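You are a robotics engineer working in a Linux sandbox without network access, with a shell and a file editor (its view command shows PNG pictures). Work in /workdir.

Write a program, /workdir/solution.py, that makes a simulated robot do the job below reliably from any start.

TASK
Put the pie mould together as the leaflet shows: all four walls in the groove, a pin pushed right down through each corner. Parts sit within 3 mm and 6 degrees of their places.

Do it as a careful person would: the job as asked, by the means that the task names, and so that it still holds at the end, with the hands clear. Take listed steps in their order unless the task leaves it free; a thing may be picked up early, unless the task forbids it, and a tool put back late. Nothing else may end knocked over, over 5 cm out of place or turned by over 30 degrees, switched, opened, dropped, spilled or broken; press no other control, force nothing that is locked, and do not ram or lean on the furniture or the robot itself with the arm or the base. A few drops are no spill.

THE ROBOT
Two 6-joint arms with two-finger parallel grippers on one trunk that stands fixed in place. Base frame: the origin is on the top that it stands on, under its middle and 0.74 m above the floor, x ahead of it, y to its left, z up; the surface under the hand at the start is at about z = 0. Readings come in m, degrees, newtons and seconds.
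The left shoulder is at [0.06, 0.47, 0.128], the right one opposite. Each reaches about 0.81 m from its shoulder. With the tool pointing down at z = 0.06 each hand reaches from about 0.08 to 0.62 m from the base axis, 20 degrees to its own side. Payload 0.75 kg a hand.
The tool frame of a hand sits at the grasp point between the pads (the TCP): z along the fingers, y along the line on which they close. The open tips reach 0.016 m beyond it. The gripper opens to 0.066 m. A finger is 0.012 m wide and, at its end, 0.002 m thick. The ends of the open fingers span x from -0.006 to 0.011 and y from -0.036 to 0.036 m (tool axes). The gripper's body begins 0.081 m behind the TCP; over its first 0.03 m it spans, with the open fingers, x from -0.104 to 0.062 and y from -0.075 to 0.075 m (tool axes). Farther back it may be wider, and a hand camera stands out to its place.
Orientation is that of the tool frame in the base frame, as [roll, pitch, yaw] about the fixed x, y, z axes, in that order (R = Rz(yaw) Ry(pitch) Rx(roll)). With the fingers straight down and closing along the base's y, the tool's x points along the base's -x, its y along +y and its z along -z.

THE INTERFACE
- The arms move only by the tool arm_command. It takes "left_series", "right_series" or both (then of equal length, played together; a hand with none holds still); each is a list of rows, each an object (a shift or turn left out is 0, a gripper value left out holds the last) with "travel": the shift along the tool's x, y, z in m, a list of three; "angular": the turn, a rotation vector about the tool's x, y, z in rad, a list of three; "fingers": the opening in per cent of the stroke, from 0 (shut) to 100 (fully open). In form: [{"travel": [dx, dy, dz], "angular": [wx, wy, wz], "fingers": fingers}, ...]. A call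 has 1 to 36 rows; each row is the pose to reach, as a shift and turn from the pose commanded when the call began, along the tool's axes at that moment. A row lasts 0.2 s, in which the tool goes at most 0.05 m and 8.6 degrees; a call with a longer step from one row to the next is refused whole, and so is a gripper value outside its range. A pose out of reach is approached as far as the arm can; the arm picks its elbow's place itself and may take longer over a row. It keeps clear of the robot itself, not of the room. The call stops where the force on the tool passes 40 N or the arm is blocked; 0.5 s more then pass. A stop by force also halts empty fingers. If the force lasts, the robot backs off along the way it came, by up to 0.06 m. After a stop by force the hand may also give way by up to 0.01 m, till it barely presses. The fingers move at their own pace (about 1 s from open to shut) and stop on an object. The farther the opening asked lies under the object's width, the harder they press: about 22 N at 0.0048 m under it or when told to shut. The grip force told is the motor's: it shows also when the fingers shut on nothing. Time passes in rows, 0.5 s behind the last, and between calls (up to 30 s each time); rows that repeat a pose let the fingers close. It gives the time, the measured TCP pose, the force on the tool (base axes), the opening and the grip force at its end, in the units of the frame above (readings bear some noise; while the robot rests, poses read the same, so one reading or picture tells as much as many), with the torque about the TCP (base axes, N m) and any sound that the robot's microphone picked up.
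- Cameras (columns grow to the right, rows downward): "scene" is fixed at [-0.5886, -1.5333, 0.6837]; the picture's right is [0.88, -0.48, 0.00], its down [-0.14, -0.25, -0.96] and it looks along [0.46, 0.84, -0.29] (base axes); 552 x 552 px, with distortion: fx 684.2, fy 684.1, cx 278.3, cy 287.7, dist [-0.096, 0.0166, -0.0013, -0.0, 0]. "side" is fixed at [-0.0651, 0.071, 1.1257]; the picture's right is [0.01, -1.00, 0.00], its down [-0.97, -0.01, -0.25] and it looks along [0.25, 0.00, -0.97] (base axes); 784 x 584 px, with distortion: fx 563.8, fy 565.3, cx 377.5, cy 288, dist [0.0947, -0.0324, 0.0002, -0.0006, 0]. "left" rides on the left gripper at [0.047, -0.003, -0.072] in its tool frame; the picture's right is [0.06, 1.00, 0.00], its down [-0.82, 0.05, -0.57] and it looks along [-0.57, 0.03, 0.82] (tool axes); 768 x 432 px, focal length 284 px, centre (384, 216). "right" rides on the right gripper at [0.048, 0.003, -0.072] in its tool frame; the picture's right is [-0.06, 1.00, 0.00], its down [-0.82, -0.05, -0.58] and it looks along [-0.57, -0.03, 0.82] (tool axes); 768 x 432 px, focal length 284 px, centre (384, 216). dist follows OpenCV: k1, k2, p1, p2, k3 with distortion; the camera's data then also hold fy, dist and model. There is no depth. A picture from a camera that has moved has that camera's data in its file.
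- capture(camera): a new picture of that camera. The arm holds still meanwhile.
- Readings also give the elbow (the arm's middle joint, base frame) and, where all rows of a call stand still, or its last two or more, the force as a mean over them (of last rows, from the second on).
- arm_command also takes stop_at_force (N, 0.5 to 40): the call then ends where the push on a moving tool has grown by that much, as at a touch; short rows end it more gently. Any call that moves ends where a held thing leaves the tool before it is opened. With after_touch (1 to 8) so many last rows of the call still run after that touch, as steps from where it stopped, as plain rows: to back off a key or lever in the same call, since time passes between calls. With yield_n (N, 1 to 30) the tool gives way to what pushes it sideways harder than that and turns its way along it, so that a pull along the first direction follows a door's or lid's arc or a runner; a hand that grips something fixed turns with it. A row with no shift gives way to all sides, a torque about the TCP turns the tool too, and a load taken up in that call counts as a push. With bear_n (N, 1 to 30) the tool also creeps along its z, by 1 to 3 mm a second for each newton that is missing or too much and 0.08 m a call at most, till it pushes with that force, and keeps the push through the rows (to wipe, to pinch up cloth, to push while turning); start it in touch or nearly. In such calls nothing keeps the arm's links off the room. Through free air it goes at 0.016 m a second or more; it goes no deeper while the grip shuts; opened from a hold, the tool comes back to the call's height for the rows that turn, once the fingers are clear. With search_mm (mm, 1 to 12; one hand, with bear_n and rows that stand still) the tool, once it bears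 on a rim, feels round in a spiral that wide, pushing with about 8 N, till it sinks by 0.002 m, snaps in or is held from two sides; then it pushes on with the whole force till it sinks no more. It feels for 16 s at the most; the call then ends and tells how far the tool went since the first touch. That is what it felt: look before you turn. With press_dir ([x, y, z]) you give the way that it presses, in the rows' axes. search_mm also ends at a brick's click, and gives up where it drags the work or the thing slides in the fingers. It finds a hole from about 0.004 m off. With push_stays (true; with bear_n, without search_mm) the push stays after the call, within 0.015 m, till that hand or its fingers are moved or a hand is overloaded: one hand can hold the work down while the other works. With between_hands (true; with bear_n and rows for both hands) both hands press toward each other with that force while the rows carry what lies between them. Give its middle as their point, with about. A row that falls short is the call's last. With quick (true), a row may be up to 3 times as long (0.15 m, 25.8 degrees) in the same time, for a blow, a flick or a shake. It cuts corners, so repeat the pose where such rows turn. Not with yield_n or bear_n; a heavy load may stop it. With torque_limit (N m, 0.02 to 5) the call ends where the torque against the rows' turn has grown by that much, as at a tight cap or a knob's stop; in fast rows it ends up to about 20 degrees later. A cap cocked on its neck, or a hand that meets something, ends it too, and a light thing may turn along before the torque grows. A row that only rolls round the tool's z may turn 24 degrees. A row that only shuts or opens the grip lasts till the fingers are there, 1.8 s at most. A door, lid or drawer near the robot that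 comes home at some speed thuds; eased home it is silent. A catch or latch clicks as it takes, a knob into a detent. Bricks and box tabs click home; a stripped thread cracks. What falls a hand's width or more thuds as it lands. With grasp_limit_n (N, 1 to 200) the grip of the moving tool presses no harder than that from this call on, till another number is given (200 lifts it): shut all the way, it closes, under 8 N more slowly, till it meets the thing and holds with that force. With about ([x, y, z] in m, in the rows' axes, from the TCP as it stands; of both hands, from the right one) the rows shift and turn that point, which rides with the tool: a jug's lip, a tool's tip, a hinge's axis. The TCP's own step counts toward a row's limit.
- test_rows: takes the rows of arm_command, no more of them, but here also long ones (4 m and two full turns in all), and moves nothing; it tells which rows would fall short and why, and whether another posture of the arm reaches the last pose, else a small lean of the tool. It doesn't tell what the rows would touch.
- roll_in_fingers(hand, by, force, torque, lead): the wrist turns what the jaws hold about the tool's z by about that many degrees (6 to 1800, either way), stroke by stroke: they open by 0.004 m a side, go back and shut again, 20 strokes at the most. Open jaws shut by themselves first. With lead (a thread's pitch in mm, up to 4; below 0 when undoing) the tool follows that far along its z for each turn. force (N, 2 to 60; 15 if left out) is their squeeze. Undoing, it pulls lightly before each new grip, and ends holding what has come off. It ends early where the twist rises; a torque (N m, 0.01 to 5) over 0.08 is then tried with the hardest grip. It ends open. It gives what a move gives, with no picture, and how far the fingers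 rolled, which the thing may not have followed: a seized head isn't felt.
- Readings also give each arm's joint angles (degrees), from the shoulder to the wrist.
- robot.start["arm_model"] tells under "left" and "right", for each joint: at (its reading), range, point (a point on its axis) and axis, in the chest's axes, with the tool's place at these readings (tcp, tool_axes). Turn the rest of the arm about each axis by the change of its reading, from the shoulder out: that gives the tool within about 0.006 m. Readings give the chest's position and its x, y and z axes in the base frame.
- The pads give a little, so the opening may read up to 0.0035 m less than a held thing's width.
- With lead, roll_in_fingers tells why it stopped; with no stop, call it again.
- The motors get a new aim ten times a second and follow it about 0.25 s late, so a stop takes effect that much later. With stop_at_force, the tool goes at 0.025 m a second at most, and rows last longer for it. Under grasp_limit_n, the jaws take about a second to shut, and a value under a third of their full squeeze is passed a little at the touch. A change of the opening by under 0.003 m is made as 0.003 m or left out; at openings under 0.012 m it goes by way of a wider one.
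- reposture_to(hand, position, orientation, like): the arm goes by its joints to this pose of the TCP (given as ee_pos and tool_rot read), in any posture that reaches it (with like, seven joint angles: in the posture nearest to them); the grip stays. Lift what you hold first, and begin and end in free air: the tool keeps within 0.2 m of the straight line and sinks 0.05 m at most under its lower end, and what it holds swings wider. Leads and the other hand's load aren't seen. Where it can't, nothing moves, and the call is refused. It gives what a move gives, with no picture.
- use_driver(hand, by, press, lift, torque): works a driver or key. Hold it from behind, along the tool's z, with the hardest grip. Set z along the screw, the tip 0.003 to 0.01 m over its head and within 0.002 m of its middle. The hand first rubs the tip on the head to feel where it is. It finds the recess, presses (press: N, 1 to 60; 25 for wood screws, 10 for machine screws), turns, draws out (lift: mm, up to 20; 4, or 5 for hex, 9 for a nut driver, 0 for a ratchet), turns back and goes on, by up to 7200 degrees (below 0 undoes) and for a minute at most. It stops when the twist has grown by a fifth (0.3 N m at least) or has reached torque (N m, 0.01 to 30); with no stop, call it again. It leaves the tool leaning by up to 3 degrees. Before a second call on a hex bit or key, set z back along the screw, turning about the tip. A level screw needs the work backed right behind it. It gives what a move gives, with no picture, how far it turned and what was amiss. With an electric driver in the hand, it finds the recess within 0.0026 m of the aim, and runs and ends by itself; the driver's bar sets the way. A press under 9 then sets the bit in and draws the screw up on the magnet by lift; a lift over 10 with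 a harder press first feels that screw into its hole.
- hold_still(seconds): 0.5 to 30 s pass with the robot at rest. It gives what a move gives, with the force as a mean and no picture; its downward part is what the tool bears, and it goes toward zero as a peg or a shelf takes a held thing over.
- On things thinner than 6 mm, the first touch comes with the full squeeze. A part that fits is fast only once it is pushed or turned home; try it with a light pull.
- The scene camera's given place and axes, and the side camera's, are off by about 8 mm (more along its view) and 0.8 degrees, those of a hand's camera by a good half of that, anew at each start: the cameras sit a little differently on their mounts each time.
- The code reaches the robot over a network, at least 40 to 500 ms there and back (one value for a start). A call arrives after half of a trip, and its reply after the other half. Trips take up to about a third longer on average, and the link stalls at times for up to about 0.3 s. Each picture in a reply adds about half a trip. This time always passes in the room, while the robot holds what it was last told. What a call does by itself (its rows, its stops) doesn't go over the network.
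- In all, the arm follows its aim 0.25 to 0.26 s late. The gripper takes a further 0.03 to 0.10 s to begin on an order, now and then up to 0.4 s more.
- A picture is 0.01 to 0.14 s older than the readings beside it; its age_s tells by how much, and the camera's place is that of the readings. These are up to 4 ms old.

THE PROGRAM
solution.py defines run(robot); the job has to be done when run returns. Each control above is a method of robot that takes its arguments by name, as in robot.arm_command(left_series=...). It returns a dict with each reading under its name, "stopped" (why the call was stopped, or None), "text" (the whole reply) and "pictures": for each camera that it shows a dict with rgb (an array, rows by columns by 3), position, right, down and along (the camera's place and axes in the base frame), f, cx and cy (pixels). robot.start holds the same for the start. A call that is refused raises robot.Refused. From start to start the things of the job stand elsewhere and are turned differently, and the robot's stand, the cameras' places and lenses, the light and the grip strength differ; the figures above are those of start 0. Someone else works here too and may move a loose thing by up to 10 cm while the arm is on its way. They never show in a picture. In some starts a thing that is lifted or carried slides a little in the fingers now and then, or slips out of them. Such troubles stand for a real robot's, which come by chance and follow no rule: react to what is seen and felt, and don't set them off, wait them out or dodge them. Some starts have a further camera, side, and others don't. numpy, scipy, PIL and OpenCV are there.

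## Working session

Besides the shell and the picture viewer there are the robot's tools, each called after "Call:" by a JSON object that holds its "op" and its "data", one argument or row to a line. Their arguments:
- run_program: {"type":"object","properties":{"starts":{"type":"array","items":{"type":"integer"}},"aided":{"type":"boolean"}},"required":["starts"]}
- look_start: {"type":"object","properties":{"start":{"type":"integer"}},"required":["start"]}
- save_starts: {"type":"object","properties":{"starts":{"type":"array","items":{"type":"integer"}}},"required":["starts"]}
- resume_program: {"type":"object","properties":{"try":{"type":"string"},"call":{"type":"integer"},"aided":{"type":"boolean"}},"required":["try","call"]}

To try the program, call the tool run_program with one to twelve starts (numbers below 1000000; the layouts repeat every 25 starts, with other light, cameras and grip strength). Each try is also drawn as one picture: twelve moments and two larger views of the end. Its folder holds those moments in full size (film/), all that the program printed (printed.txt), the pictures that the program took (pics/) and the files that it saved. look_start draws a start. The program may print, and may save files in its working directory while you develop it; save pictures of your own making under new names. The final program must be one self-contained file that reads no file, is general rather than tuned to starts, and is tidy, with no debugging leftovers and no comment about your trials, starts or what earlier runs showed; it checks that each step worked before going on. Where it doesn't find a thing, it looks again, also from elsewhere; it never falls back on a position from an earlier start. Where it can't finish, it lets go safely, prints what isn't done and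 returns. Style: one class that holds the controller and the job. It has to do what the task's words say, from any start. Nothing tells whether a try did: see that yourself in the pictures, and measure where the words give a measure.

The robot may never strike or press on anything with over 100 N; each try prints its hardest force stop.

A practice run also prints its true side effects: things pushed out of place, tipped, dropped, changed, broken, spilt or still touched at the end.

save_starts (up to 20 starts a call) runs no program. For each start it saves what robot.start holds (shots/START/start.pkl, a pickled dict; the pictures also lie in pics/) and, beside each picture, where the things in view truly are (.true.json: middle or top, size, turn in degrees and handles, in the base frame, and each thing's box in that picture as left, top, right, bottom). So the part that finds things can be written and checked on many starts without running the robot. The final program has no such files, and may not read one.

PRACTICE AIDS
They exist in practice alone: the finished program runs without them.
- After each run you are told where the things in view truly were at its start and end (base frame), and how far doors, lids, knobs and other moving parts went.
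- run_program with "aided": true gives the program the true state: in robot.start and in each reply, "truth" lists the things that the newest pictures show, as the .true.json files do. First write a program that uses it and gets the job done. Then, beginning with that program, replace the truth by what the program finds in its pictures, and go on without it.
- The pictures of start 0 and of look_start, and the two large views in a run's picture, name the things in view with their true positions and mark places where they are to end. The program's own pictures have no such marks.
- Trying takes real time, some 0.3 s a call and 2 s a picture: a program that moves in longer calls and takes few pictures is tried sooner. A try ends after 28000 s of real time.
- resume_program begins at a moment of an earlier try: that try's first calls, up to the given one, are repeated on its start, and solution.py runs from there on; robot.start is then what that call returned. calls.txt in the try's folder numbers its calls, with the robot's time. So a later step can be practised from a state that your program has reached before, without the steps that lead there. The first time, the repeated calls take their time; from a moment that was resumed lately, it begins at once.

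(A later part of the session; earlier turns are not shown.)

```bash
cd /workdir; cat src/g_find.py src/h_job.py
```

```text
    # ------------------------------------------------------------ finding things

    def stock(self, station):
        """The walls that are fitted together with a rack; parts in other stations may lean, and are measured apart."""
        return self.family(station)[1:] if station.endswith('rack') else []

    def contents(self, station):
        """The shapes that make up a station, with their poses in it; a store not seen before is taken to be full."""
        if station in self.things:
            return [(self.things[name].model, self.between(station, name)) for name in self.family(station)]
        return [(station, frame())] + [(model, slot) for model, kind in KINDS.items() if kind.store == station for slot in kind.slots]

    def search(self, view, station, known, xs, ys, yaws=np.radians(np.arange(0, 180, 7.5))):
        """The best fit of a station to a view, anywhere on a grid that the known stations leave free; or None."""
        camera, slope = self.pose(view.camera), self.sensitivity(view.camera, None)
        others = [(model, self.between(view.camera, name) @ within) for name in known for model, within in self.contents(name)]
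        others += [(self.things[arm.load].model, self.between(view.camera, arm.load)) for arm in self.arms.values() if arm.load]
        tilt = math.sqrt(np.trace(slope[3:5] @ self.cover @ slope[3:5].T) / 2) / DEG
        results = []
        for place, colour in likely_places(view, camera, station, xs, ys, yaws, 4):
            if colour > 0.35 and all(norm((self.pose(name) - place)[:2, 3]) > 0.07 for name in known):
                ray = inv(place)[:3] @ camera[:, 3]
                height = np.r_[0, 0, 1, place[1, 3], -place[0, 3], 0] @ slope
                depth = np.r_[ray / ray[2], 0, 0, 0] * math.sqrt(height @ self.cover @ height)
                cover = np.diag(spread((10, 10, 0.5), (tilt, tilt, 5)) ** 2) + np.outer(depth, depth)
                result = fit(view, inv(camera) @ place, self.contents(station), others, cover)
                seen = camera @ result.pose
                foot = camera[:3, 3] + (seen - camera)[:3, 3] * camera[2, 3] / (camera - seen)[2, 3]
                result.place, result.merit = level(*foot[:2], 0, yaw_of(seen)), colour + result.match
                results += [result] if result.match > 0.33 and result.seen > 40 else []
        return max(results, key=lambda result: result.merit, default=None)

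    def put_on_table(self, station, place):
        """Enter a station at a place, the same way round as before, or for the first time with all its parts."""
        if station in self.things:
            place = max((place, place @ HALF_TURN), key=lambda pose: np.trace(pose[:2, :2].T @ self.pose(station)[:2, :2]))
        parts = [] if station in self.things else self.contents(station)[1:]
        self.attach(station, None, place, STATION_ERROR, station)
        for number, (model, slot) in enumerate(parts):
            self.attach(f'{model} {number + 1}', station, slot, KINDS[model].play, model)
            self.things[f'{model} {number + 1}'].slot = slot

    def views(self):
        """Views of the table: from the side camera, where there is one, and then from ever more lookouts of the hands."""
        if 'side' in self.robot.start['pictures']:
            yield self.look('side')
        for hand, lookout in LOOKOUTS:
            self.park(OTHER[hand])
            self.travel(hand, lookout, None if self.arms[hand].load else STROKE)
            yield self.look(hand)

    def find(self, stations, cameras=()):
        """Look until these stations are found and these cameras have been used; be less choosy with each view."""
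        missing, unused, best = list(stations), {camera + ' camera' for camera in cameras}, {}
        for hand in HANDS:
            self.park(hand)
        for count, view in enumerate(self.views()):
            known = [name for name in STATIONS if name in self.things and name not in missing]
            for name in known:
                self.observe(view, name, self.stock(name), 0.45)
            found = {name: self.search(view, name, known, np.arange(-0.1, 0.44, 0.01), np.arange(-0.5, 0.5, 0.01)) for name in missing}
            for name in sorted(filter(found.get, found), key=lambda name: -found[name].merit):
                place = found[name].place
                if found[name].merit > 1.3 - 0.05 * count and all(norm((self.pose(other) - place)[:2, 3]) > 0.07 for other in known):
                    self.put_on_table(name, place)
                    if self.observe(view, name, self.stock(name)).good:
                        missing.remove(name)
                        known.append(name)
            leaflet = self.search(view, 'leaflet', [], np.arange(0.3, 0.6, 0.01), np.arange(-0.35, 0.35, 0.01),
                                  np.radians(np.arange(-130, -49, 4))) if cameras else None
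            if leaflet and leaflet.merit > best.get('leaflet', 0.9):
                best['leaflet'] = leaflet.merit
                self.attach('leaflet', None, leaflet.place, np.zeros(6), 'leaflet')
            unused.discard(view.camera)
            if not missing and not unused:
                return
        raise RuntimeError('not found: ' + ', '.join(missing))

    def locate(self, view, station):
        """Observe a station on arriving over it. It may have been moved meanwhile: then find it anew and start over."""
        before, group = self.pose(station), self.stock(station)
        steps = np.arange(-0.12, 0.125, 0.008)
        found = self.search(view, station, [name for name in STATIONS if name != station], before[0, 3] + steps, before[1, 3] + steps)
        rival = found.match - 0.08 if found and found.merit > 1.15 and norm((found.place - before)[:2, 3]) > 0.015 else 0
        if self.observe(view, station, group, max(0.28, rival)).good:
            return
        if found and found.merit > 1.1:
            self.put_on_table(station, found.place)
            if self.observe(view, station, group).good:
                if norm((self.pose(station) - before)[:2, 3]) < 0.015:
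                    return
                raise RuntimeError(f'the {station} has been moved')
        self.mislaid.add(station)
        raise RuntimeError(f'the {station} is not where it was')

    # ------------------------------------------------------------ handling parts

    def kind(self, part):
        return KINDS[self.things[part].model]

    def rise(self, hand, height, pace=0.008):
        self.follow(hand, self.line(hand, frame(height * Z) @ self.pose(hand), pace), free=False)

    def inspect(self, hand, station, parts=(), first=False):
        """Look at a station, which may have been nudged, and at some parts; tell which of those were recognised."""
        view = self.look(hand)
        self.doubt(station, NUDGE * (1 if first else 0.6))
        result = None if first else self.observe(view, station, self.stock(station), 0.36)
        if first or not result.good and result.seen > 20:
            self.locate(view, station)
        return {part for part in parts if self.observe(view, part, least=0.3, mishaps=self.mishaps(hand, part)).good}

    def mishaps(self, hand, part):
        """What may have become of a part unnoticed: slid in the fingers, come down in the groove, or caught above it."""
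        held, mishaps = part == self.arms[hand].load, []
        seat = min(self.kind(part).seats, key=lambda seat: norm(self.offset(part, seat)[:3]))
        error = self.offset(part, seat)
        if self.things[part].model != 'pin' and norm(error[:3]) < 0.014 and (held or part in self.loose_walls()):
            for one, other in ((0, 0),) if held else itertools.product((0, GROOVE_DEPTH), repeat=2):
                pitch = (one - other) / (2 * self.kind(part).half)
                rest = seat @ motion(error * (0, 1, 0, 1, 0, 1) + (0, 0, (one + other) / 2, 0, pitch, 0))
                mishaps.append((nearer(self.between(part, 'base') @ rest), SLIDE * 0.3 if held else PERCH))
        return mishaps + [(frame(), SLIDE)] * held

    def approach(self, hand, station, goal, heights, parts=(), opening=None):
        """Come down over a goal, a function of the estimate, looking again at each height; tell which parts were seen."""
        self.park(OTHER[hand])
        self.travel(hand, frame(heights[0] * Z) @ goal(), opening)
        seen = self.inspect(hand, station, parts, first=True)
        for height in heights[1:]:
            self.settle(hand, frame(height * Z) @ goal(), 2.5 * MM, pace=0.008)
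            seen |= self.inspect(hand, station, parts)
        return seen

    def take_hold(self, hand, part, grasp):
        """Shut the fingers on a part, which then lies flat between them."""
        arm, kind = self.arms[hand], self.kind(part)
        self.grip(hand, 0, 6)
        if not HELD_WIDTH[0] < arm.width < HELD_WIDTH[1]:
            raise RuntimeError(f'the fingers missed {part}')
        within = self.between(hand, part)
        rotation = turn(Y * turn_vector(within[:3, :3] @ grasp[:3, :3])[1]) @ grasp[:3, :3].T
        centre = carry(within, kind.grasp) * (1, 0, 1)
        self.attach(part, hand, frame(centre - rotation @ kind.grasp, rotation), spread((1.5, 0.6, 1.5), (1, 2, 1)),
                    pivot=frame(rotation=rotation))
        self.doubt(hand, spread(0.5, 0.3))
        arm.load = part

    def fetch(self, hand, part, seat):
        """Take a part out of its store."""
        kind, grasp = self.kind(part), self.choose_grasp(hand, part, seat)
        if not self.approach(hand, kind.store, lambda: self.pose(part) @ grasp, (kind.clear + 0.05, kind.clear, 0.002), [part], kind.opening):
            raise RuntimeError(f'{part} is not in its place in the {kind.store}')
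        self.trim(hand, self.pose(part) @ grasp, 0 * Z)
        self.take_hold(hand, part, grasp)
        self.doubt(kind.store, NUDGE)
        self.rise(hand, 0.055, 0.005)
        self.doubt(part, SLIDE)
        self.observe(self.look(hand), part, least=0.3)
        self.rise(hand, 0.05, 0.015)

    def goal_for(self, hand, place):
        """The tool's pose that puts what it holds at a place."""
        return place @ self.between(self.arms[hand].load, hand)

    def face(self, hand, place):
        """The held part fits a place either way round: count the handier way as its own."""
        goals = np.array([self.goal_for(hand, place @ side) for side in (frame(), HALF_TURN)])
        if (strain(hand, goals) + crowding(goals, hand_balls(0), self.obstacles())).argmin():
            thing = self.things[self.arms[hand].load]
            thing.after = thing.after @ HALF_TURN

    def offset(self, part, seat, station='base'):
        """How a part lies against its seat: shifts and turns along the seat's axes."""
        return six_of(nearer(inv(seat) @ self.between(station, part)))

    def lower(self, hand, goal, stir=0.0):
        """Go down into contact, stirring the foot of the held part round by so much; the arm gives, and the part may shift."""
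        load = self.arms[hand].load
        path = np.array(self.line(hand, goal, 0.0025))
        if stir:
            shares = np.linspace(0, 1, 31)[1:, None]
            angles, radii = shares * 10 * math.pi, stir * np.minimum(1, np.minimum(0.4 + 2 * shares, 6 - 6 * shares))
            circling = radii * np.c_[np.cos(angles), np.sin(angles), 0 * angles] @ self.wrist_steps(hand, self.between(hand, load)[:3, 3]).T
            path = self.arms[hand].q + shares * (path[-1] - self.arms[hand].q) + circling
        self.follow(hand, path, free=False)
        self.doubt(hand, spread(0.5, 0.3))
        self.doubt(load, SLIDE * 0.3 + spread((0, 0.3, 0), (0.5, 0, 0.5)))

    def aim(self, hand, goal):
        """Bring the foot of the held part exactly over its place at a goal."""
        self.trim(hand, goal, self.between(hand, self.arms[hand].load)[:3, 3])

    def put_back(self, hand):
        """Return the held part to its slot in the store."""
        arm = self.arms[hand]
        part, kind, slot = arm.load, self.kind(arm.load), self.things[arm.load].slot

        def goal(up=0.0):
            return self.goal_for(hand, frame(up * Z) @ self.pose(kind.store) @ slot)

        self.face(hand, goal(0.03) @ self.between(hand, part))
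        for _ in range(4):
            self.doubt(part, SLIDE)
            self.approach(hand, kind.store, goal, (0.115, 0.07, kind.rim + 0.008), [part])
            self.aim(hand, goal(kind.rim + 0.006))
            self.lower(hand, goal(kind.rim - 0.008), 0.0 if kind is KINDS['pin'] else STIR)
            self.lower(hand, goal(0.008))
            self.inspect(hand, kind.store, [part])
            error = self.offset(part, slot, kind.store)
            if error[2] < 0.012 and norm(error[:2]) < 0.005:
                self.lower(hand, goal())
                self.attach(part, kind.store, slot, kind.play)
                arm.load = None
                self.grip(hand, kind.opening)
                return self.rise(hand, kind.clear + 0.012)
            self.rise(hand, 0.06)
        raise RuntimeError(f'{part} does not go back into the {kind.store}')

    # ------------------------------------------------------------ the steps of the job

    def slide_base(self, hand, lip, way):
        """Pinch the base by its outer lip and slide it along a way."""
        self.approach(hand, 'base', lambda: self.pose('base') @ lip, (0.1, 0.05, 0.018), opening=0.011)
        goal = self.pose('base') @ lip
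        self.trim(hand, frame(0.018 * Z) @ goal, 0.012 * Z)
        self.follow(hand, self.line(hand, goal, 0.003), free=False)
        self.grip(hand, 0)
        if not 0.003 < self.arms[hand].width < 0.009:
            raise RuntimeError('the fingers missed the lip of the base')
        held = self.between('base', hand)
        self.follow(hand, [self.joints_for(hand, pose @ held) for pose in way[1:]], free=False)
        now = self.pose(hand) @ inv(held)
        self.attach('base', None, level(now[0, 3], now[1, 3], 0, yaw_of(now)), STATION_ERROR * 0.3)
        self.grip(hand, 0.011)
        self.rise(hand, 0.1)
        self.inspect(hand, 'base', first=True)

    def seat_wall(self, hand, wall, seat):
        """Lower the held wall into the groove; a long one comes in from the side, past the short ones' knuckles."""
        kind = self.kind(wall)
        aside = 0.009 if kind is KINDS['long wall'] else 0.0

        def goal(out, up):
            return self.goal_for(hand, self.pose('base') @ seat @ frame((0, out, up)))

        self.face(hand, self.pose('base') @ frame(0.03 * Z) @ seat)
        self.doubt(wall, SLIDE)
        self.approach(hand, 'base', lambda: goal(aside, 0), (kind.hover, (kind.hover + 0.02) / 2, 0.02), [wall])
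        if aside:
            self.aim(hand, goal(aside, 0.02))
            self.follow(hand, self.line(hand, goal(0, 0.018), 0.0015))
            self.inspect(hand, 'base', [wall])
        self.aim(hand, goal(0, 0.016))
        self.lower(hand, goal(0, 0.003), STIR)
        self.lower(hand, goal(0, -0.002))
        self.leave_upright(hand, wall, seat)

    def height_off(self, wall, seat):
        """How far the higher end of a wall is above the floor of the groove."""
        error = self.offset(wall, seat)
        return error[2] + abs(error[4]) * self.kind(wall).half

    def leave_upright(self, hand, wall, seat):
        """Bring a wall that is held in the groove right down and upright, and let go in two stages so that it stays so.

        The far end of a long wall is out of sight; pulling the wall against the near socket takes it off the far one."""
        pull = 0.07 * (inv(seat) @ self.between('base', hand))[0, 3] if self.kind(wall) is KINDS['long wall'] else 0.0
        for attempt in range(5):
            self.inspect(hand, 'base', [wall])
            error, down = self.offset(wall, seat), self.height_off(wall, seat) < 5.5 * MM
            if not down and attempt > 1:
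                raise RuntimeError(f'{wall} does not go down into the groove')
            if down and not pull and (abs(error[3]) < 1.0 * DEG or attempt == 4):
                break
            if down:
                foot, pull = frame(error[:3] * (1, 1, 0) + pull * X), 0.0
            else:
                foot = frame(-2 * MM * Z)
            self.lower(hand, self.goal_for(hand, self.pose('base') @ seat @ foot), 0.0 if down else 1.5 * STIR)
        arm, foot = self.arms[hand], seat @ frame(np.clip(error[:3], -MM, MM))
        above, arm.load = inv(self.pose('base')) @ self.goal_for(hand, self.pose('base') @ foot), None
        self.seated[wall] = seat
        self.stand(wall, np.clip(error[0], -MM, MM))
        self.grip(hand, 0.006)
        self.inspect(hand, 'base')
        self.trim(hand, self.pose('base') @ above, 0 * Z)
        self.grip(hand, 0.02)
        self.rise(hand, self.kind(wall).clear + 0.012)

    def stand(self, wall, along, perch=(0, 0)):
        """Enter a wall as standing in the groove, where it is free to lean; a perch is the height and pitch it is caught at."""
        place = self.seated[wall] @ motion((along, 0, perch[0], 0, perch[1], 0))
        self.attach(wall, 'base', place, spread((1.2, 0.3, 0.15), (3.5, 0.15, 0.2)))

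    def walls_at(self, seat):
        """The short and the long wall that meet at a corner."""
        return [min((wall for wall in self.seated if self.things[wall].model == model),
                    key=lambda wall: norm((self.seated[wall] - seat)[:2, 3])) for model in ('short wall', 'long wall')]

    def loose_walls(self):
        pinned = {wall for part, seat in self.seated.items() if self.things[part].model == 'pin' for wall in self.walls_at(seat)}
        return [part for part in self.seated if self.things[part].model != 'pin' and part not in pinned]

    def oversee(self, hand, parts):
        """Look along the whole mould from above, from both ends if need be; tell which parts were recognised."""
        lookouts = np.array([self.pose('base') @ side @ pointing_down((-0.075, 0, 0.19)) for side in (frame(), HALF_TURN)])
        costs, seen = strain(hand, lookouts) + crowding(lookouts, hand_balls(STROKE), self.obstacles()), set()
        self.park(OTHER[hand])
        for index in np.argsort(costs):
            if seen != set(parts) and costs[index] < costs.min() + 3:
                self.travel(hand, lookouts[index], STROKE)
                seen |= self.inspect(hand, 'base', [part for part in parts if part not in seen], first=True)
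        return seen

    def straighten_walls(self, hand, outward):
        """Stand up the walls that have tipped inward in the groove, and then, if asked, those that have tipped outward."""
        for _ in range(5):
            walls = self.loose_walls()
            for wall in walls:
                self.stand(wall, self.offset(wall, self.seated[wall])[0])
            seen = self.oversee(OTHER[hand] if self.arms[hand].load else hand, walls)
            leans = {wall: self.offset(wall, self.seated[wall])[3] for wall in seen}
            tipped = [wall for wall in seen if leans[wall] > TIPPED or outward and leans[wall] < -TIPPED
                      or self.height_off(wall, self.seated[wall]) > 5 * MM]
            if not tipped:
                return
            self.straighten(max(tipped, key=leans.get))

    def straighten(self, wall):
        """Take a tipped wall by its top with the handier hand, preferably a free one, and stand it up."""
        kind, seat, obstacles = self.kind(wall), self.seated[wall], self.obstacles(self.loose_walls())
        options = {hand: self.awkwardness(hand, self.pose('base') @ seat, kind, obstacles) for hand in HANDS}
        hand = min(HANDS, key=lambda hand: options[hand][0].min() + (2 if self.arms[hand].load else 0))
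        costs, holds = options[hand]
        grasp = holds[np.unravel_index(costs.argmin(), costs.shape)]
        if self.arms[hand].load:
            self.put_back(hand)

        def goal():
            return self.pose('base') @ seat @ grasp

        self.approach(hand, 'base', goal, (kind.clear + 0.012, 0.002), [wall], 0.044)
        self.trim(hand, goal(), 0 * Z)
        self.stand(wall, self.offset(wall, seat)[0], self.offset(wall, seat)[[2, 4]])
        self.take_hold(hand, wall, grasp)
        self.leave_upright(hand, wall, seat)

    def leans(self, hand, walls):
        """Look at the base and, anew, at those of these walls that are loose; tell how far each of them leans inward."""
        loose = [wall for wall in walls if wall in self.loose_walls()]
        for wall in loose:
            self.stand(wall, self.offset(wall, self.seated[wall])[0])
        seen = self.inspect(hand, 'base', loose)
        return [self.offset(wall, self.seated[wall])[3] if wall in seen else 0.0 for wall in walls]

    def find_mouth(self, view, seat):
        """Find the mouth of the top knuckle at a corner; tell how far it is from the point of a seated pin."""
        self.attach('mouth', 'base', seat @ frame(MOUTH_HEIGHT * Z), spread((2.5, 2.5, 0.3), 0.1), 'mouth')
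        if not self.observe(view, 'mouth', least=0.42).good:
            raise RuntimeError('the mouth of the corner is not to be seen')
        return (self.between('base', 'mouth') - seat)[:3, 3]

    def measure_pin(self, hand, pin, seat):
        """Hold the pin in front of the base's plain floor, and find how it hangs in the fingers."""
        facing = -(inv(self.pose('base')) @ self.goal_for(hand, self.pose('base') @ seat))[0, 0]
        for x, y in itertools.islice(self.backdrops, 3):
            over = frame((-x * seat[0, 3] - 0.03 * facing, -y * seat[1, 3], 0)) @ seat
            self.doubt(pin, SLIDE * 0.3)
            if pin in self.approach(hand, 'base', lambda: self.goal_for(hand, self.pose('base') @ over), (0.107,), [pin]):
                view = self.look(hand)
                swing = pin_swing(view, self.between(view.camera, pin))
                if swing is not None:
                    self.things[pin].after = self.things[pin].after @ swing
                    return
        raise RuntimeError(f'the point of {pin} is not to be seen')

    def enter_pin(self, hand, pin, seat):
        """Dip the point of the held pin into the top knuckle of a corner; tell whether it went in."""
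        def goal(shift):
            return self.goal_for(hand, self.pose('base') @ frame(shift) @ seat)

        self.measure_pin(hand, pin, seat)
        self.settle(hand, goal(0.104 * Z), 2.5 * MM, pace=0.012)
        if abs(self.leans(hand, self.walls_at(seat))[1]) > TIPPED + 0.6 * DEG:
            raise RuntimeError('a long wall has tipped')
        self.follow(hand, self.line(hand, goal(self.find_mouth(self.look(hand), seat) * (1, 1, 0) + 0.088 * Z), 0.004))
        entry = goal(self.find_mouth(self.look(hand), seat) + np.sign(seat[:3, 3]) * (-0.7 * MM, 0.7 * MM, 0))
        point = self.between(hand, pin)[:3, 3]
        self.trim(hand, entry, point, dip=True)
        q, lowered = self.arms[hand].q, self.dipped(hand, point, carry(entry, point)[2] - 0.012)[0]
        self.follow(hand, [q + share * (lowered - q) for share in eased(7)], free=False)
        view = self.look(hand)
        self.find_mouth(view, seat)
        mouth = self.between(pin, 'mouth')[:3, 3]
        return norm(mouth[:2]) < 4 * MM and mouth[2] > 6.5 * MM and threaded(view, self.between(view.camera, 'mouth'))

    def seat_pin(self, hand, pin, seat):
        """Feed the held pin through both knuckles of a corner and push it down to its seat."""
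        short = self.walls_at(seat)[0]
        self.face(hand, self.pose('base') @ frame(0.05 * Z) @ seat)
        for _ in range(3):
            if self.enter_pin(hand, pin, seat):
                break
            self.rise(hand, 0.03)
        else:
            raise RuntimeError(f'{pin} does not find the corner')
        entry, lean = self.between('base', 'mouth')[:3, 3] - seat[:3, 3], self.leans(hand, [short])[0]
        for up, share in ((0.052, 0.5), (0.033, 0.0), (-0.004, 0.0)):
            outward = np.clip(-0.03 * lean - 0.7 * MM, -0.7 * MM, 2.5 * MM) if up > 0 else 0.0
            for stir in (0.0, 0.7 * STIR):
                shift = entry * (share, share, 0) + outward * np.sign(seat[0, 3]) * X + up * Z
                self.lower(hand, self.goal_for(hand, self.pose('base') @ frame(shift) @ seat), stir)
                lean = self.leans(hand, [short])[0]
                if self.offset(pin, seat)[2] < up + 6.5 * MM:
                    break
            else:
                raise RuntimeError(f'{pin} does not go down')
            if up < 0.04 and abs(lean) > TIPPED + DEG:
                raise RuntimeError(f'{pin} has missed the lower knuckle')
        self.attach(pin, 'base', seat, spread((1, 1, 3), (1, 1, 3)))
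        self.arms[hand].load, self.seated[pin] = None, seat
        self.grip(hand, 0.016)
        self.rise(hand, 0.04)
        self.inspect(hand, 'base', [pin])

    def back_off(self):
        """After a setback, take the hands straight up out of the work, with whatever they still hold."""
        for hand, arm in self.arms.items():
            if arm.load and arm.width < HELD_WIDTH[0]:
                part, arm.load = arm.load, None
                self.lost(hand, part)
            if not arm.load and arm.opening < 0.01:
                self.grip(hand, 0.02)
            height = self.pose(hand)[2, 3]
            clear = self.kind(arm.load).grasp[2] + 0.1 if arm.load else 0.15
            if height < clear:
                self.rise(hand, clear - height)

    def lost(self, hand, part):
        self.attach(part, self.kind(part).store, self.things[part].slot, self.kind(part).play)

    def install(self, model, seat):
        """Put the next part of a kind into a seat, starting over after each setback."""
        hand, kind = self.hands[model], KINDS[model]
        for _ in range(9):
            try:
                if self.mislaid:
                    self.find(self.mislaid)
                    self.mislaid.clear()
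                for _ in range(2 if len(self.seated) <= 2 else 0):
                    plan = self.plan_slide()
                    if plan:
                        self.slide_base(*plan)
                if model != 'short wall' and self.loose_walls():
                    self.straighten_walls(hand, model == 'pin')
                if not self.arms[hand].load:
                    self.fetch(hand, self.family(kind.store)[1], seat)
                return (self.seat_pin if model == 'pin' else self.seat_wall)(hand, self.arms[hand].load, seat)
            except (RuntimeError, self.robot.Refused) as setback:
                print(f'Setback: {setback}.')
                self.back_off()
        raise RuntimeError(f'a {model} could not be put in')

    def build(self):
        for hand in HANDS:
            self.follow(hand, self.line(hand, RESTS[hand]))
            self.calibrate(hand)
        self.find(STATIONS, HANDS)
        self.hands = {model: 'left' if self.pose(kind.store)[1, 3] > 0 else 'right' for model, kind in KINDS.items()}
        for model, kind in KINDS.items():
            for seat in kind.seats:
                self.install(model, seat)

    def run(self):
        try:
            self.build()
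            print('The mould is together.')
        except (RuntimeError, self.robot.Refused) as failure:
            print(f'Not finished: {failure}.')
        for hand in HANDS:
            self.park(hand)


def run(robot):
    MouldJob(robot).run()
```

```bash
cd /workdir; cat src/b_shapes.py src/c_vision.py
```

```text
# ---------------------------------------------------------------- the parts, in millimetres

CORNER_X, CORNER_Y = 92.0, 37.0
GROOVE_FLOOR, BASE_TOP = 4.0, 14.0
WALL_HEIGHT, KNUCKLE_JOINT, KNUCKLE_RADIUS, MOUTH_RADIUS = 80.0, 45.0, 5.5, 4.25
RACK_TOP, RACK_SLOT = 12.0, 30.0
BLOCK_TOP, BLOCK_FLOOR, BLOCK_HOLES = 36.0, 6.0, (-67.5, -22.5, 22.5, 67.5)
PIN_POINT, PIN_SHAFT, PIN_EYE, EYE_RADIUS = 5.5, 78.0, 92.0, 12.0

# What an edge looks like from its inner side: less red than the table, lighter, darker, yellower, or just different.
SOLID, LIGHT, DARK, BRASS, ANY = range(5)
CHANNELS = np.array([(-0.6, 1.3, 0, 0), (0, 0.5, 0.5, 0), (-0.5, -0.3, -0.2, 0), (0.3, 0.6, -1.2, 0.5)], np.float32)


def edge(start, end, inward, kind, weight=1.0, step=3.0):
    """Samples of a straight edge, as rows of point, tangent, inward direction, kind and weight."""
    start, end = np.array(start, float), np.array(end, float)
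    count = max(1, round(norm(end - start) / step))
    points = start + np.outer((np.arange(count) + 0.5) / count, end - start)
    rest = np.r_[(end - start) / norm(end - start), inward, kind, weight]
    return np.c_[points * MM, np.tile(rest, (count, 1))]


def circle(centre, radius, kind, weight=1.0, count=14):
    angle = np.arange(count) * 2 * math.pi / count
    out = np.c_[np.cos(angle), np.sin(angle), 0 * angle]
    return np.c_[(centre + radius * out) * MM, np.cross(Z, out), -out, np.tile((kind, weight), (count, 1))]


def oblong(half_x, half_y, z, kind, weight=1.0, gap=0.0, centre=(0, 0), step=3.0):
    """The four edges of a level rectangle, stopping short of the corners by gap."""
    mid = np.r_[centre, z]
    return np.vstack([edge(mid + s * a * u - (b - gap) * v, mid + s * a * u + (b - gap) * v, -s * u, kind, weight, step)
                      for a, b, u, v in ((half_x, half_y, X, Y), (half_y, half_x, Y, X)) for s in (1, -1)])


def shape(bounds, edges=(), boxes=(), blocks=(), rods=(), eye=False, lean=frame()):
    """A box round it all; fixed edges; boxes that hide things; blocks, rods and a pin's eye, which show their outline."""
    boxes = np.array([*boxes, *blocks], float).reshape(-1, 2, 3) * MM
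    return SimpleNamespace(edges=np.vstack([np.zeros((0, 11)), *edges]), blocks=blocks, rods=rods, eye=eye, boxes=boxes,
                           bounds=bounds and np.array(bounds) * MM, lean=lean)


def base_shape():
    x, y, z = CORNER_X, CORNER_Y, BASE_TOP
    edges = [oblong(106, 51, GROOVE_FLOOR, SOLID), oblong(x - 3.9, y - 3.9, z, ANY, 0.6, 6),
             oblong(x + 8.2, y + 8.2, z, ANY, 0.3, 14, step=4)]
    for sx in (1, -1):
        for sy in (1, -1):
            edges.append(circle((sx * x, sy * y, z), MOUTH_RADIUS, DARK))
    return shape(((-106, -51, 0), (106, 51, z)), edges, [((-x - 8, -y - 8, 0), (x + 8, y + 8, z - 0.3))])


def wall_shape(half, low, high):
    """A wall standing on the middle of its lower edge, with a knuckle from low to high at each end."""
    end, top = half - 6.5, WALL_HEIGHT
    edges, rods, boxes = [], [], [((-end, -1.3, 0.3), (end, 1.3, top - 0.3))]
    for s in (1, -1):
        edges += [edge((-end, s * 1.5, top), (end - 3, s * 1.5, top), -s * Y, ANY, step=6),
                  edge((3 - end, s * 1.5, top), (end, s * 1.5, top), -s * Y, LIGHT, step=6),
                  circle((s * half, 0, high), KNUCKLE_RADIUS, ANY, 0.8),
                  circle((s * half, 0, high), MOUTH_RADIUS, DARK, 1.2)]
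        if high < top:
            edges.append(edge((s * end, -1.5, top), (s * end, 1.5, top), -s * X, ANY, 4.0, 1.5))
        bare = (high + 3, top) if high < top else (11, low - 3)
        edges.append(edge((s * end, 0, bare[0]), (s * end, 0, bare[1]), -s * X, ANY, 0.15))
        rods.append((s * half, low, high, KNUCKLE_RADIUS, ANY, 0.3))
        boxes.append(((s * half - 4.2, -4.2, low), (s * half + 4.2, 4.2, high - 0.3)))
    edges.append(edge((2 - end, 0, 0), (end - 2, 0, 0), Z, ANY, 0.3))
    return shape(((-half - 5, -4, 0), (half + 5, 4, top)), edges, boxes, rods=rods)


def rack_shape(half, rail):
    rails = [((-rail, y + a, RACK_TOP), (rail, y + b, 28.5)) for y in (RACK_SLOT, -RACK_SLOT) for a, b in ((-9, -2), (2, 9))]
    return shape(((-half, -60, 0), (half, 60, 28.5)), boxes=rails, blocks=[((-half, -60, 0), (half, 60, RACK_TOP))])


def block_shape():
    holes = [oblong(3.2, 3.2, BLOCK_TOP, DARK, 1.5, 0.6, (x, 0), 2.5) for x in BLOCK_HOLES]
    body = ((-90, -30, 0), (90, 30, BLOCK_TOP))
    return shape(body, holes, blocks=[body])


def pin_shape():
    """A pin standing on its point, its eye in the x-z plane."""
    boxes = [((-1.3, -1.3, 8), (1.3, 1.3, PIN_SHAFT)), ((-3.7, -3.7, PIN_SHAFT + 0.3), (3.7, 3.7, PIN_SHAFT + 2.5)),
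             ((-11, -1.2, PIN_EYE - 4), (-9, 1.2, PIN_EYE + 4)), ((9, -1.2, PIN_EYE - 4), (11, 1.2, PIN_EYE + 4))]
    return shape(((-12, -4, 0), (12, 4, PIN_EYE + EYE_RADIUS)), [circle((0, 0, PIN_SHAFT + 1.5), 5.0, BRASS, 0.6, 12)], boxes,
                 rods=[(0, PIN_POINT, PIN_SHAFT, 1.75, BRASS, 1.0)], eye=True)


def leaflet_shape():
    """The leaning board of the leaflet, over the middle of its footprint."""
    lean, rim = frame((0, -0.008, 0.133), turn(X * 62 * DEG)), oblong(210, 148.5, 0, LIGHT, step=6)
    rim[:, :9] = np.c_[carry(lean, rim[:, :3]), rim[:, 3:6] @ lean[:3, :3].T, rim[:, 6:9] @ lean[:3, :3].T]
    return shape(((-210, -148.5, -4), (210, 148.5, 0)), [rim], lean=lean)


def finger_shape():
    """The outline of the fully open fingers as the hand's own camera sees it, in the tool frame."""
    lines = (((7.4, 33.05, 14.7), (-0.6, 33.05, 14.8), Y, 2.5, 1.0), ((-2.9, 33.5, 10.2), (-19.7, 38.05, -37.5), Y, 1.0, 2.5),
             ((9.0, 36.0, 12.6), (16.35, 50.5, -22.7), -X, 1.0, 2.0))
    return shape(None, [edge(np.multiply(a, side), np.multiply(b, side), inward * side, DARK, weight, step)
                  for a, b, inward, weight, step in lines for side in ((1, 1, 1), (1, -1, 1))])


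SHAPES = {'fingers': finger_shape(), 'base': base_shape(), 'narrow rack': rack_shape(43, 28.3), 'wide rack': rack_shape(95, 80),
          'pin block': block_shape(), 'short wall': wall_shape(CORNER_Y, 10.5, KNUCKLE_JOINT),
          'long wall': wall_shape(CORNER_X, KNUCKLE_JOINT + 0.5, WALL_HEIGHT), 'pin': pin_shape(),
          'leaflet': leaflet_shape(),
          'mouth': shape(None, [circle(0 * Z, KNUCKLE_RADIUS, ANY, 0.7, 24), circle(0 * Z, MOUTH_RADIUS, DARK, 1.2, 24)])}


def cap(centre, way, eye, weight):
    """The half circle in which a brass rod that runs that way is seen to end."""
    side = np.cross(way, eye - centre)
    ahead = np.cross(eye - centre, side)
    angle = np.radians([-60, -30, 0, 30, 60])[:, None]
    out = np.cos(angle) * ahead / norm(ahead) + np.sin(angle) * side / norm(side)
    tangent = np.cross(out, eye - centre) / norm(eye - centre)
    return np.c_[(centre + 2 * out) * MM, tangent, -out, np.tile((BRASS, weight), (5, 1))]


def outline(model, eye):
    """All edge samples of a shape for a camera at eye, given in the shape's frame."""
    rows, eye = [model.edges], eye / MM
    for corners in np.array(model.blocks, float).reshape(-1, 2, 3):
        facing = np.array([eye < corners[0], eye > corners[1]])
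        for axis in range(3):
            a, b = (axis + 1) % 3, (axis + 2) % 3
            for i in (0, 1):
                for j in (0, 1):
                    if facing[i, a] != facing[j, b]:
                        ends = corners.copy()
                        ends[:, a], ends[:, b] = corners[i, a], corners[j, b]
                        rows.append(edge(*ends, corners.mean(0) - ends.mean(0), SOLID))
    for x, low, high, radius, kind, weight in model.rods:
        toward = (eye - x * X) * (1, 1, 0)
        side = np.cross(Z, toward) / max(norm(toward), 1e-6)
        for s in (1, -1):
            foot = x * X + s * radius * side
            rows.append(edge(foot + low * Z, foot + high * Z, -s * side, kind, weight))
    if model.eye:
        angle = np.radians(np.arange(-55, 236, 12))
        out = np.c_[np.cos(angle), 0 * angle, np.sin(angle)]
        core, tangent = PIN_EYE * Z + (EYE_RADIUS - 2) * out, np.cross(Y, out)
        side = np.cross(tangent, eye - core)
        side /= norm(side, axis=1)[:, None]
        for s in (1, -1):
            rows.append(np.c_[(core + 2 * s * side) * MM, tangent, -s * side, np.tile((BRASS, 0.7), (len(core), 1))])
        rows.append(cap(PIN_POINT * Z, -Z, eye, 3.0))
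        span = eye[[0, 2]] - (0, PIN_EYE)
        if abs(eye[1]) < 0.2 * norm(span):
            angle = math.atan2(span[1], span[0]) + math.copysign(math.acos(min(1, (EYE_RADIUS - 2) / norm(span))), span[0])
            out = np.array([math.cos(angle), 0, math.sin(angle)])
            rows.append(cap(PIN_EYE * Z + (EYE_RADIUS - 2) * out, out, eye, 3.0))
    return np.vstack(rows)


# ---------------------------------------------------------------- fitting shapes to pictures

EDGE_TRUST = 1.5


def make_view(picture):
    """A picture made ready for measuring: undistorted, with a plane for yellowness, the dark arms and fingers masked."""
    rgb, f = np.ascontiguousarray(picture['rgb'][..., :3], np.uint8), picture['f']
    focal, centre = np.array([f, picture.get('fy', f)]), np.array([picture['cx'], picture['cy']]) - 0.5
    if picture.get('dist') is not None:
        matrix = np.array([[focal[0], 0, centre[0]], [0, focal[1], centre[1]], [0, 0, 1]])
        rgb = cv2.undistort(rgb, matrix, np.array(picture['dist'], float))
    image = cv2.GaussianBlur(rgb.astype(np.float32), (0, 0), 0.6)
    peak = image.max(2)
    dark = (peak < 0.33 * np.percentile(peak, 80)).astype(np.uint8)
    _, patch, sizes, _ = cv2.connectedComponentsWithStats(cv2.morphologyEx(dark, cv2.MORPH_OPEN, np.ones((13, 13), np.uint8)))
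    bulk = ((sizes[patch, cv2.CC_STAT_AREA] > 2500) & (patch > 0)).astype(np.uint8)
    dark &= cv2.dilate(bulk, np.ones((21, 21), np.uint8))
    image = np.dstack([image, 70 * np.log((image[..., 1] + 14) / (image[..., 2] + 14))])
    dark &= 1 - cv2.dilate((image[..., 3] > 95).astype(np.uint8), np.ones((11, 11), np.uint8))
    axes = Rotation.from_matrix(np.array([picture['right'], picture['down'], picture['along']], float).T).as_matrix()
    return SimpleNamespace(image=image, focal=focal, centre=centre, pose=frame(picture['position'], axes), maps=None,
                           blocked=cv2.dilate(dark, np.ones((5, 5), np.uint8)))


def pixels(view, points):
    return points[..., :2] / np.maximum(points[..., 2:], 1e-3) * view.focal + view.centre


def rays(view, uv):
    uv = np.asarray(uv, float)
    return np.concatenate([(uv - view.centre) / view.focal, np.ones(uv.shape[:-1] + (1,))], -1)


def sample(image, uv):
    uv = uv.astype(np.float32)
    return cv2.remap(image, uv[..., 0], uv[..., 1], cv2.INTER_LINEAR, borderMode=cv2.BORDER_REPLICATE)


def in_sight(view, uv, margin=3):
    height, width = view.blocked.shape
    inside = ((uv > margin) & (uv < (width - 1 - margin, height - 1 - margin))).all(-1)
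    at = np.clip(np.rint(uv), 0, (width - 1, height - 1)).astype(int)
    return inside & (view.blocked[at[..., 1], at[..., 0]] == 0)


def hidden(points, scene):
    """Which points (camera frame) lie behind a box of the scene, a list of (name, pose in the camera frame)."""
    result = np.zeros(len(points), bool)
    for name, pose in scene:
        boxes, back = SHAPES[name].boxes, inv(pose)
        way = points @ back[:3, :3].T + 1e-12
        reach = (boxes[None] - back[:3, 3]) / way[:, None, None]
        enter, leave = reach.min(2).max(2), reach.max(2).min(2)
        result |= ((enter < leave) & (leave > 0) & (enter < 1 - 0.7 * MM / norm(points, axis=1)[:, None])).any(1)
    return result


def samples_of(view, pose, members, others):
    """The unhidden edge samples of members, a list of (name, pose within pose), and how they move with pose."""
    placed = [(name, pose @ within) for name, within in members]
    rows = []
    for name, at in placed:
        row = outline(SHAPES[name], inv(at)[:3, 3])
        rows.append(np.c_[carry(at, row[:, :3]), row[:, 3:6] @ at[:3, :3].T, row[:, 6:9] @ at[:3, :3].T, row[:, 9:]])
    rows = np.vstack(rows)
    rows = rows[(rows[:, 2] > 0.02) & (np.abs(pixels(view, rows[:, :3]) - view.centre) < view.centre + 40).all(1)]
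    rows = rows[~hidden(rows[:, :3], placed + others)]
    points = rows[:, :3]
    lens = (np.eye(3)[:2] - (points[:, :2] / points[:, 2:])[..., None] * Z) * view.focal[:, None] / points[:, 2:, None]
    along, inward = np.einsum('nkc,nc->nk', lens, rows[:, 3:6]), np.einsum('nkc,nc->nk', lens, rows[:, 6:9])
    length = norm(along, axis=1) + 1e-9
    normal = along[:, ::-1] * (1, -1) / length[:, None]
    normal *= np.where((normal * inward).sum(1) < 0, -1, 1)[:, None]
    shift = lens @ pose[:3, :3]
    return SimpleNamespace(uv=pixels(view, points), normal=normal, kind=rows[:, 9].astype(int),
                           weight=rows[:, 10] * np.clip(length * MM, 0.1, 1.0),
                           slope=np.concatenate([shift, np.cross(carry(inv(pose), points)[:, None], shift)], 2))


def contrast(step, kind):
    """How much a colour step across an edge (samples, places, planes) looks like that kind of edge."""
    signed = np.einsum('npc,nc->np', step, CHANNELS[np.minimum(kind, BRASS)])
    return np.where((kind == ANY)[:, None], norm(step[..., :3], axis=2) * 0.6, signed)


def find_edges(view, found, reach):
    """For each sample the offset along its normal to the likeliest edge, and that edge's clearness from 0 to 1."""
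    if not len(found.uv):
        return np.zeros(0), np.zeros(0)
    places = np.arange(-reach - 1.5, reach + 1.51, 0.5)
    line = found.uv[:, None] + places[None, :, None] * found.normal[:, None]
    along = found.normal[:, None, ::-1] * (1, -1)
    profile = (sample(view.image, line - along) + sample(view.image, line) + sample(view.image, line + along)) / 3
    response, places = contrast(profile[:, 2:] - profile[:, :-2], found.kind), places[1:-1]
    before, middle, after = response[:, :-2], response[:, 1:-1], response[:, 2:]
    clear = np.where((middle >= before) & (middle > after) & in_sight(view, line[:, 2:-2]),
                     np.clip((middle - 2) / (np.abs(middle) + 6), 0, 1), 0)
    best = (clear * np.exp(-(places[1:-1] / reach) ** 2)).argmax(1)
    a, b, c = (values[np.arange(len(best)), best] for values in (before, middle, after))
    offset = places[1:-1][best] + 0.5 * np.clip(0.5 * (a - c) / np.minimum(a - 2 * b + c, -1e-6), -0.5, 0.5)
    return offset, clear[np.arange(len(best)), best]


def edge_maps(view):
    """Half-size maps of how near each kind of edge lies, for 12 directions and three degrees of blur."""
    if view.maps is None:
        free = (1 - view.blocked).astype(np.float32)
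        slopes = [[cv2.Sobel(view.image @ channel, -1, dx, 1 - dx, scale=1 / 8) * free for dx in (1, 0)]
                  for channel in CHANNELS]
        maps = np.array([[cv2.dilate(gx * math.cos(a) + gy * math.sin(a), np.ones((2, 2), np.uint8), anchor=(0, 0))[::2, ::2]
                          for a in np.arange(12) * math.pi / 6] for gx, gy in slopes])
        maps = np.clip((maps - 2) / (np.abs(maps) + 8), 0, 1)
        either = maps[:BRASS].max(0)
        maps = np.array([*maps, np.maximum(either, np.roll(either, 6, 0))])
        maps = (maps * 255).astype(np.uint8).reshape(60, *maps.shape[2:])
        view.maps = [np.array([np.maximum(cv2.blur(cv2.dilate(m, np.ones((size, size), np.uint8)), (size, size)),
                                          view.blocked[::2, ::2] * 70) for m in maps]) for size in (5, 3, 1)]
    return view.maps


def rough_guesses(view, found, root, count):
    """The best few distinct motions, in units of the prior, from a random search over it."""
    random = np.random.default_rng(0)
    pick = random.random(len(found.uv)) * len(found.uv) < 260
    slope, weight = found.slope[pick] @ root, found.weight[pick]
    flat = slope.reshape(-1, 6)
    layer = found.kind[pick] * 12 + np.rint(np.arctan2(*found.normal[pick].T[::-1]) * 6 / math.pi).astype(int) % 12
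    power, modes = np.linalg.eigh(flat.T @ flat / len(flat))
    swarm = random.normal(size=(5000, 6))
    swarm[0] = 0
    for blur, jitter in ((0, 4.0), (0, 2.5), (1, 1.5), (1, 1.0), (2, 0.0)):
        maps = edge_maps(view)[blur]
        limit = np.array(maps.shape[:0:-1]) - 1
        at = np.clip(np.rint((found.uv[pick] + np.tensordot(swarm, slope, (1, 2))) / 2 - 0.25), 0, limit).astype(np.int32)
        inside = ((at > 0) & (at < limit)).all(2)
        score = np.where(inside, maps[layer, at[..., 1], at[..., 0]], 70) @ weight / 255 - 0.7 * (swarm ** 2).sum(1)
        swarm = swarm[np.argsort(-score)[:80]]
        if jitter:
            step = np.minimum(jitter / np.sqrt(np.maximum(power, 1e-9)), 0.5)
            swarm = np.r_[swarm, np.repeat(swarm, 20, 0) + (random.normal(size=(1600, 6)) * step) @ modes.T * 0.7]
    chosen = []
    for guess in swarm:
        if len(chosen) < count and all(np.sqrt(np.mean((flat @ (guess - other)) ** 2)) > 1.5 for other in chosen):
            chosen.append(guess)
    return chosen


def polish(view, pose, members, others, root, x, reaches):
    """Robust least squares on the distances between sampled and seen edges."""
    for reach in reaches:
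        found = samples_of(view, pose @ motion(root @ x), members, others)
        offset, clear = find_edges(view, found, reach)
        rows, step = np.einsum('nkp,nk->np', found.slope, found.normal) @ root, 0 * x
        for _ in range(6):
            trust = clear * found.weight / (1 + ((offset - rows @ step) / (0.3 * reach)) ** 2) * EDGE_TRUST / reach
            firmness = rows.T @ (rows * trust[:, None]) + np.eye(6)
            step = np.linalg.solve(firmness, rows.T @ (trust * offset) - x)
        x = x + step
    visible = found.weight * in_sight(view, found.uv)
    seen = visible.sum()
    match = (visible * clear * np.exp(-((offset - rows @ step) / 1.1) ** 2)).sum() / max(seen, 1e-6)
    return SimpleNamespace(x=x, pose=pose @ motion(root @ x), cover=root @ inv(firmness) @ root.T, seen=seen, match=match,
                           score=(match - 0.25) * seen - 1.5 * x @ x)


def fit(view, pose, members, others, cover):
    """Where a rigid group lies that is expected at pose (camera frame), give or take a motion of covariance cover."""
    root = np.linalg.cholesky(cover + 1e-12 * np.eye(6))
    found = samples_of(view, pose, members, others)
    starts = [np.zeros(6)] + (rough_guesses(view, found, root, 3) if len(found.uv) else [])
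    best = max((polish(view, pose, members, others, root, x, (4, 3, 2)) for x in starts), key=lambda result: result.score)
    return polish(view, pose, members, others, root, best.x, (2, 1.5, 1.5))


def pin_swing(view, pose):
    """The turn about its eye that takes a pin's point to where the shaft is seen to end; None if that is unclear.

    The shaft mirrors its surroundings, so it is told only by differing from the plain ground on both its sides."""
    def swing(angle):
        return frame(PIN_EYE * MM * Z) @ frame(rotation=turn(Y * angle)) @ frame(-PIN_EYE * MM * Z)

    point, collar = pixels(view, carry(pose, np.outer((PIN_POINT, PIN_SHAFT), Z) * MM))
    along, steps = (point - collar) / norm(point - collar), np.arange(-28.0, 37.0)
    strip = sample(view.image, point + steps[:, None, None] * along + np.arange(-6, 7)[:, None] * along[::-1] * (1, -1))
    strip = cv2.blur(np.dstack([42 * np.log(strip[..., :3].mean(2) + 14), strip[..., 3]]), (1, 3))
    sides = np.array([strip[:, :2].mean(1), strip[:, -2:].mean(1)])[:, :, None]
    ridge = norm(strip[:, 4:9] - np.clip(strip[:, 4:9], sides.min(0), sides.max(0)), axis=2).mean(1)
    evidence = np.log(np.clip(ridge / 3.5, 1 / math.e, math.e)).cumsum()
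    end = evidence.argmax()
    if evidence[end] - evidence[np.clip((end - 8, end + 8), 0, len(steps) - 1)].max() < 3.5:
        return None
    rate = (pixels(view, carry(pose @ swing(DEG), PIN_POINT * MM * Z)) - point) @ along / DEG
    return swing((steps[end] - 4.5) / rate)


def threaded(view, mouth):
    """Whether brass crosses the rim of a mouth on the hand's side only: a pin that stands in front of it crosses both."""
    rim = pixels(view, carry(mouth, circle(0 * Z, (KNUCKLE_RADIUS + MOUTH_RADIUS) / 2, ANY, count=48)[:, :3]))
    yellow = sample(view.image, rim[None])[0, :, 3]
    yellow = np.min([np.roll(yellow, step) for step in (-1, 0, 1)], 0) - np.median(yellow)
    upper = rim[:, 1] < rim[:, 1].mean()
    return yellow[upper].max() < min(19, yellow[~upper].max() - 6)


# ---------------------------------------------------------------- searching the table

def colour_map(view, wooden):
    """From -1 to 1: how much each pixel looks like wood (or else like steel or paper) rather than the red table."""
    logs = np.log(cv2.blur(view.image, (3, 3))[..., :3] + 8)
    thing = np.clip((logs[..., 1] - logs[..., 0] + 0.5) / 0.12, -1, 1)
    yellow = np.clip((logs[..., 0] - logs[..., 2] - 0.42) / 0.12, -1, 1)
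    return np.minimum(thing, 0.45 + 0.55 * (yellow if wooden else -yellow)) * (1 - view.blocked)


def likely_places(view, camera, model, xs, ys, yaws, count):
    """The level poses, best first with their scores, at which a shape's colour fills its outline and ends there."""
    (_, _, low), (half_x, half_y, high) = SHAPES[model].bounds
    z = max((low + high) / 2, high - 0.02)
    inside = np.array([(a * (half_x - 0.01), b * (half_y - 0.01), z) for a in np.linspace(-1, 1, 7) for b in (-1, -0.33, 0.33, 1)])
    ring = oblong(half_x / MM + 16, half_y / MM + 16, z / MM, 0, step=(half_x + half_y) / MM / 7)[:, :3]
    points = carry(SHAPES[model].lean, np.vstack([inside, ring]))
    weights = np.r_[np.full(len(inside), 0.55 / len(inside)), np.full(len(ring), -0.45 / len(ring))]
    colours, back = colour_map(view, model not in ('base', 'leaflet')), inv(camera)
    cells = np.array([(x, y, 0) for x in xs for y in ys])
    centres, scores = carry(back, cells).astype(np.float32), []
    for yaw in yaws:
        uv = pixels(view, centres[:, None] + (points @ (back[:3, :3] @ turn(Z * yaw)).T).astype(np.float32)).astype(np.float32)
        scores.append(cv2.remap(colours, uv[..., 0], uv[..., 1], cv2.INTER_NEAREST) @ weights)
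    scores, places = np.array(scores), []
    for _ in range(count):
        i, j = np.unravel_index(scores.argmax(), scores.shape)
        places.append((level(*cells[j], yaws[i]), scores[i, j]))
        scores[np.ix_(np.abs(wrap(yaws - yaws[i], math.pi)) < 25 * DEG, norm(cells - cells[j], axis=1) < 0.03)] = -1
    return places
```

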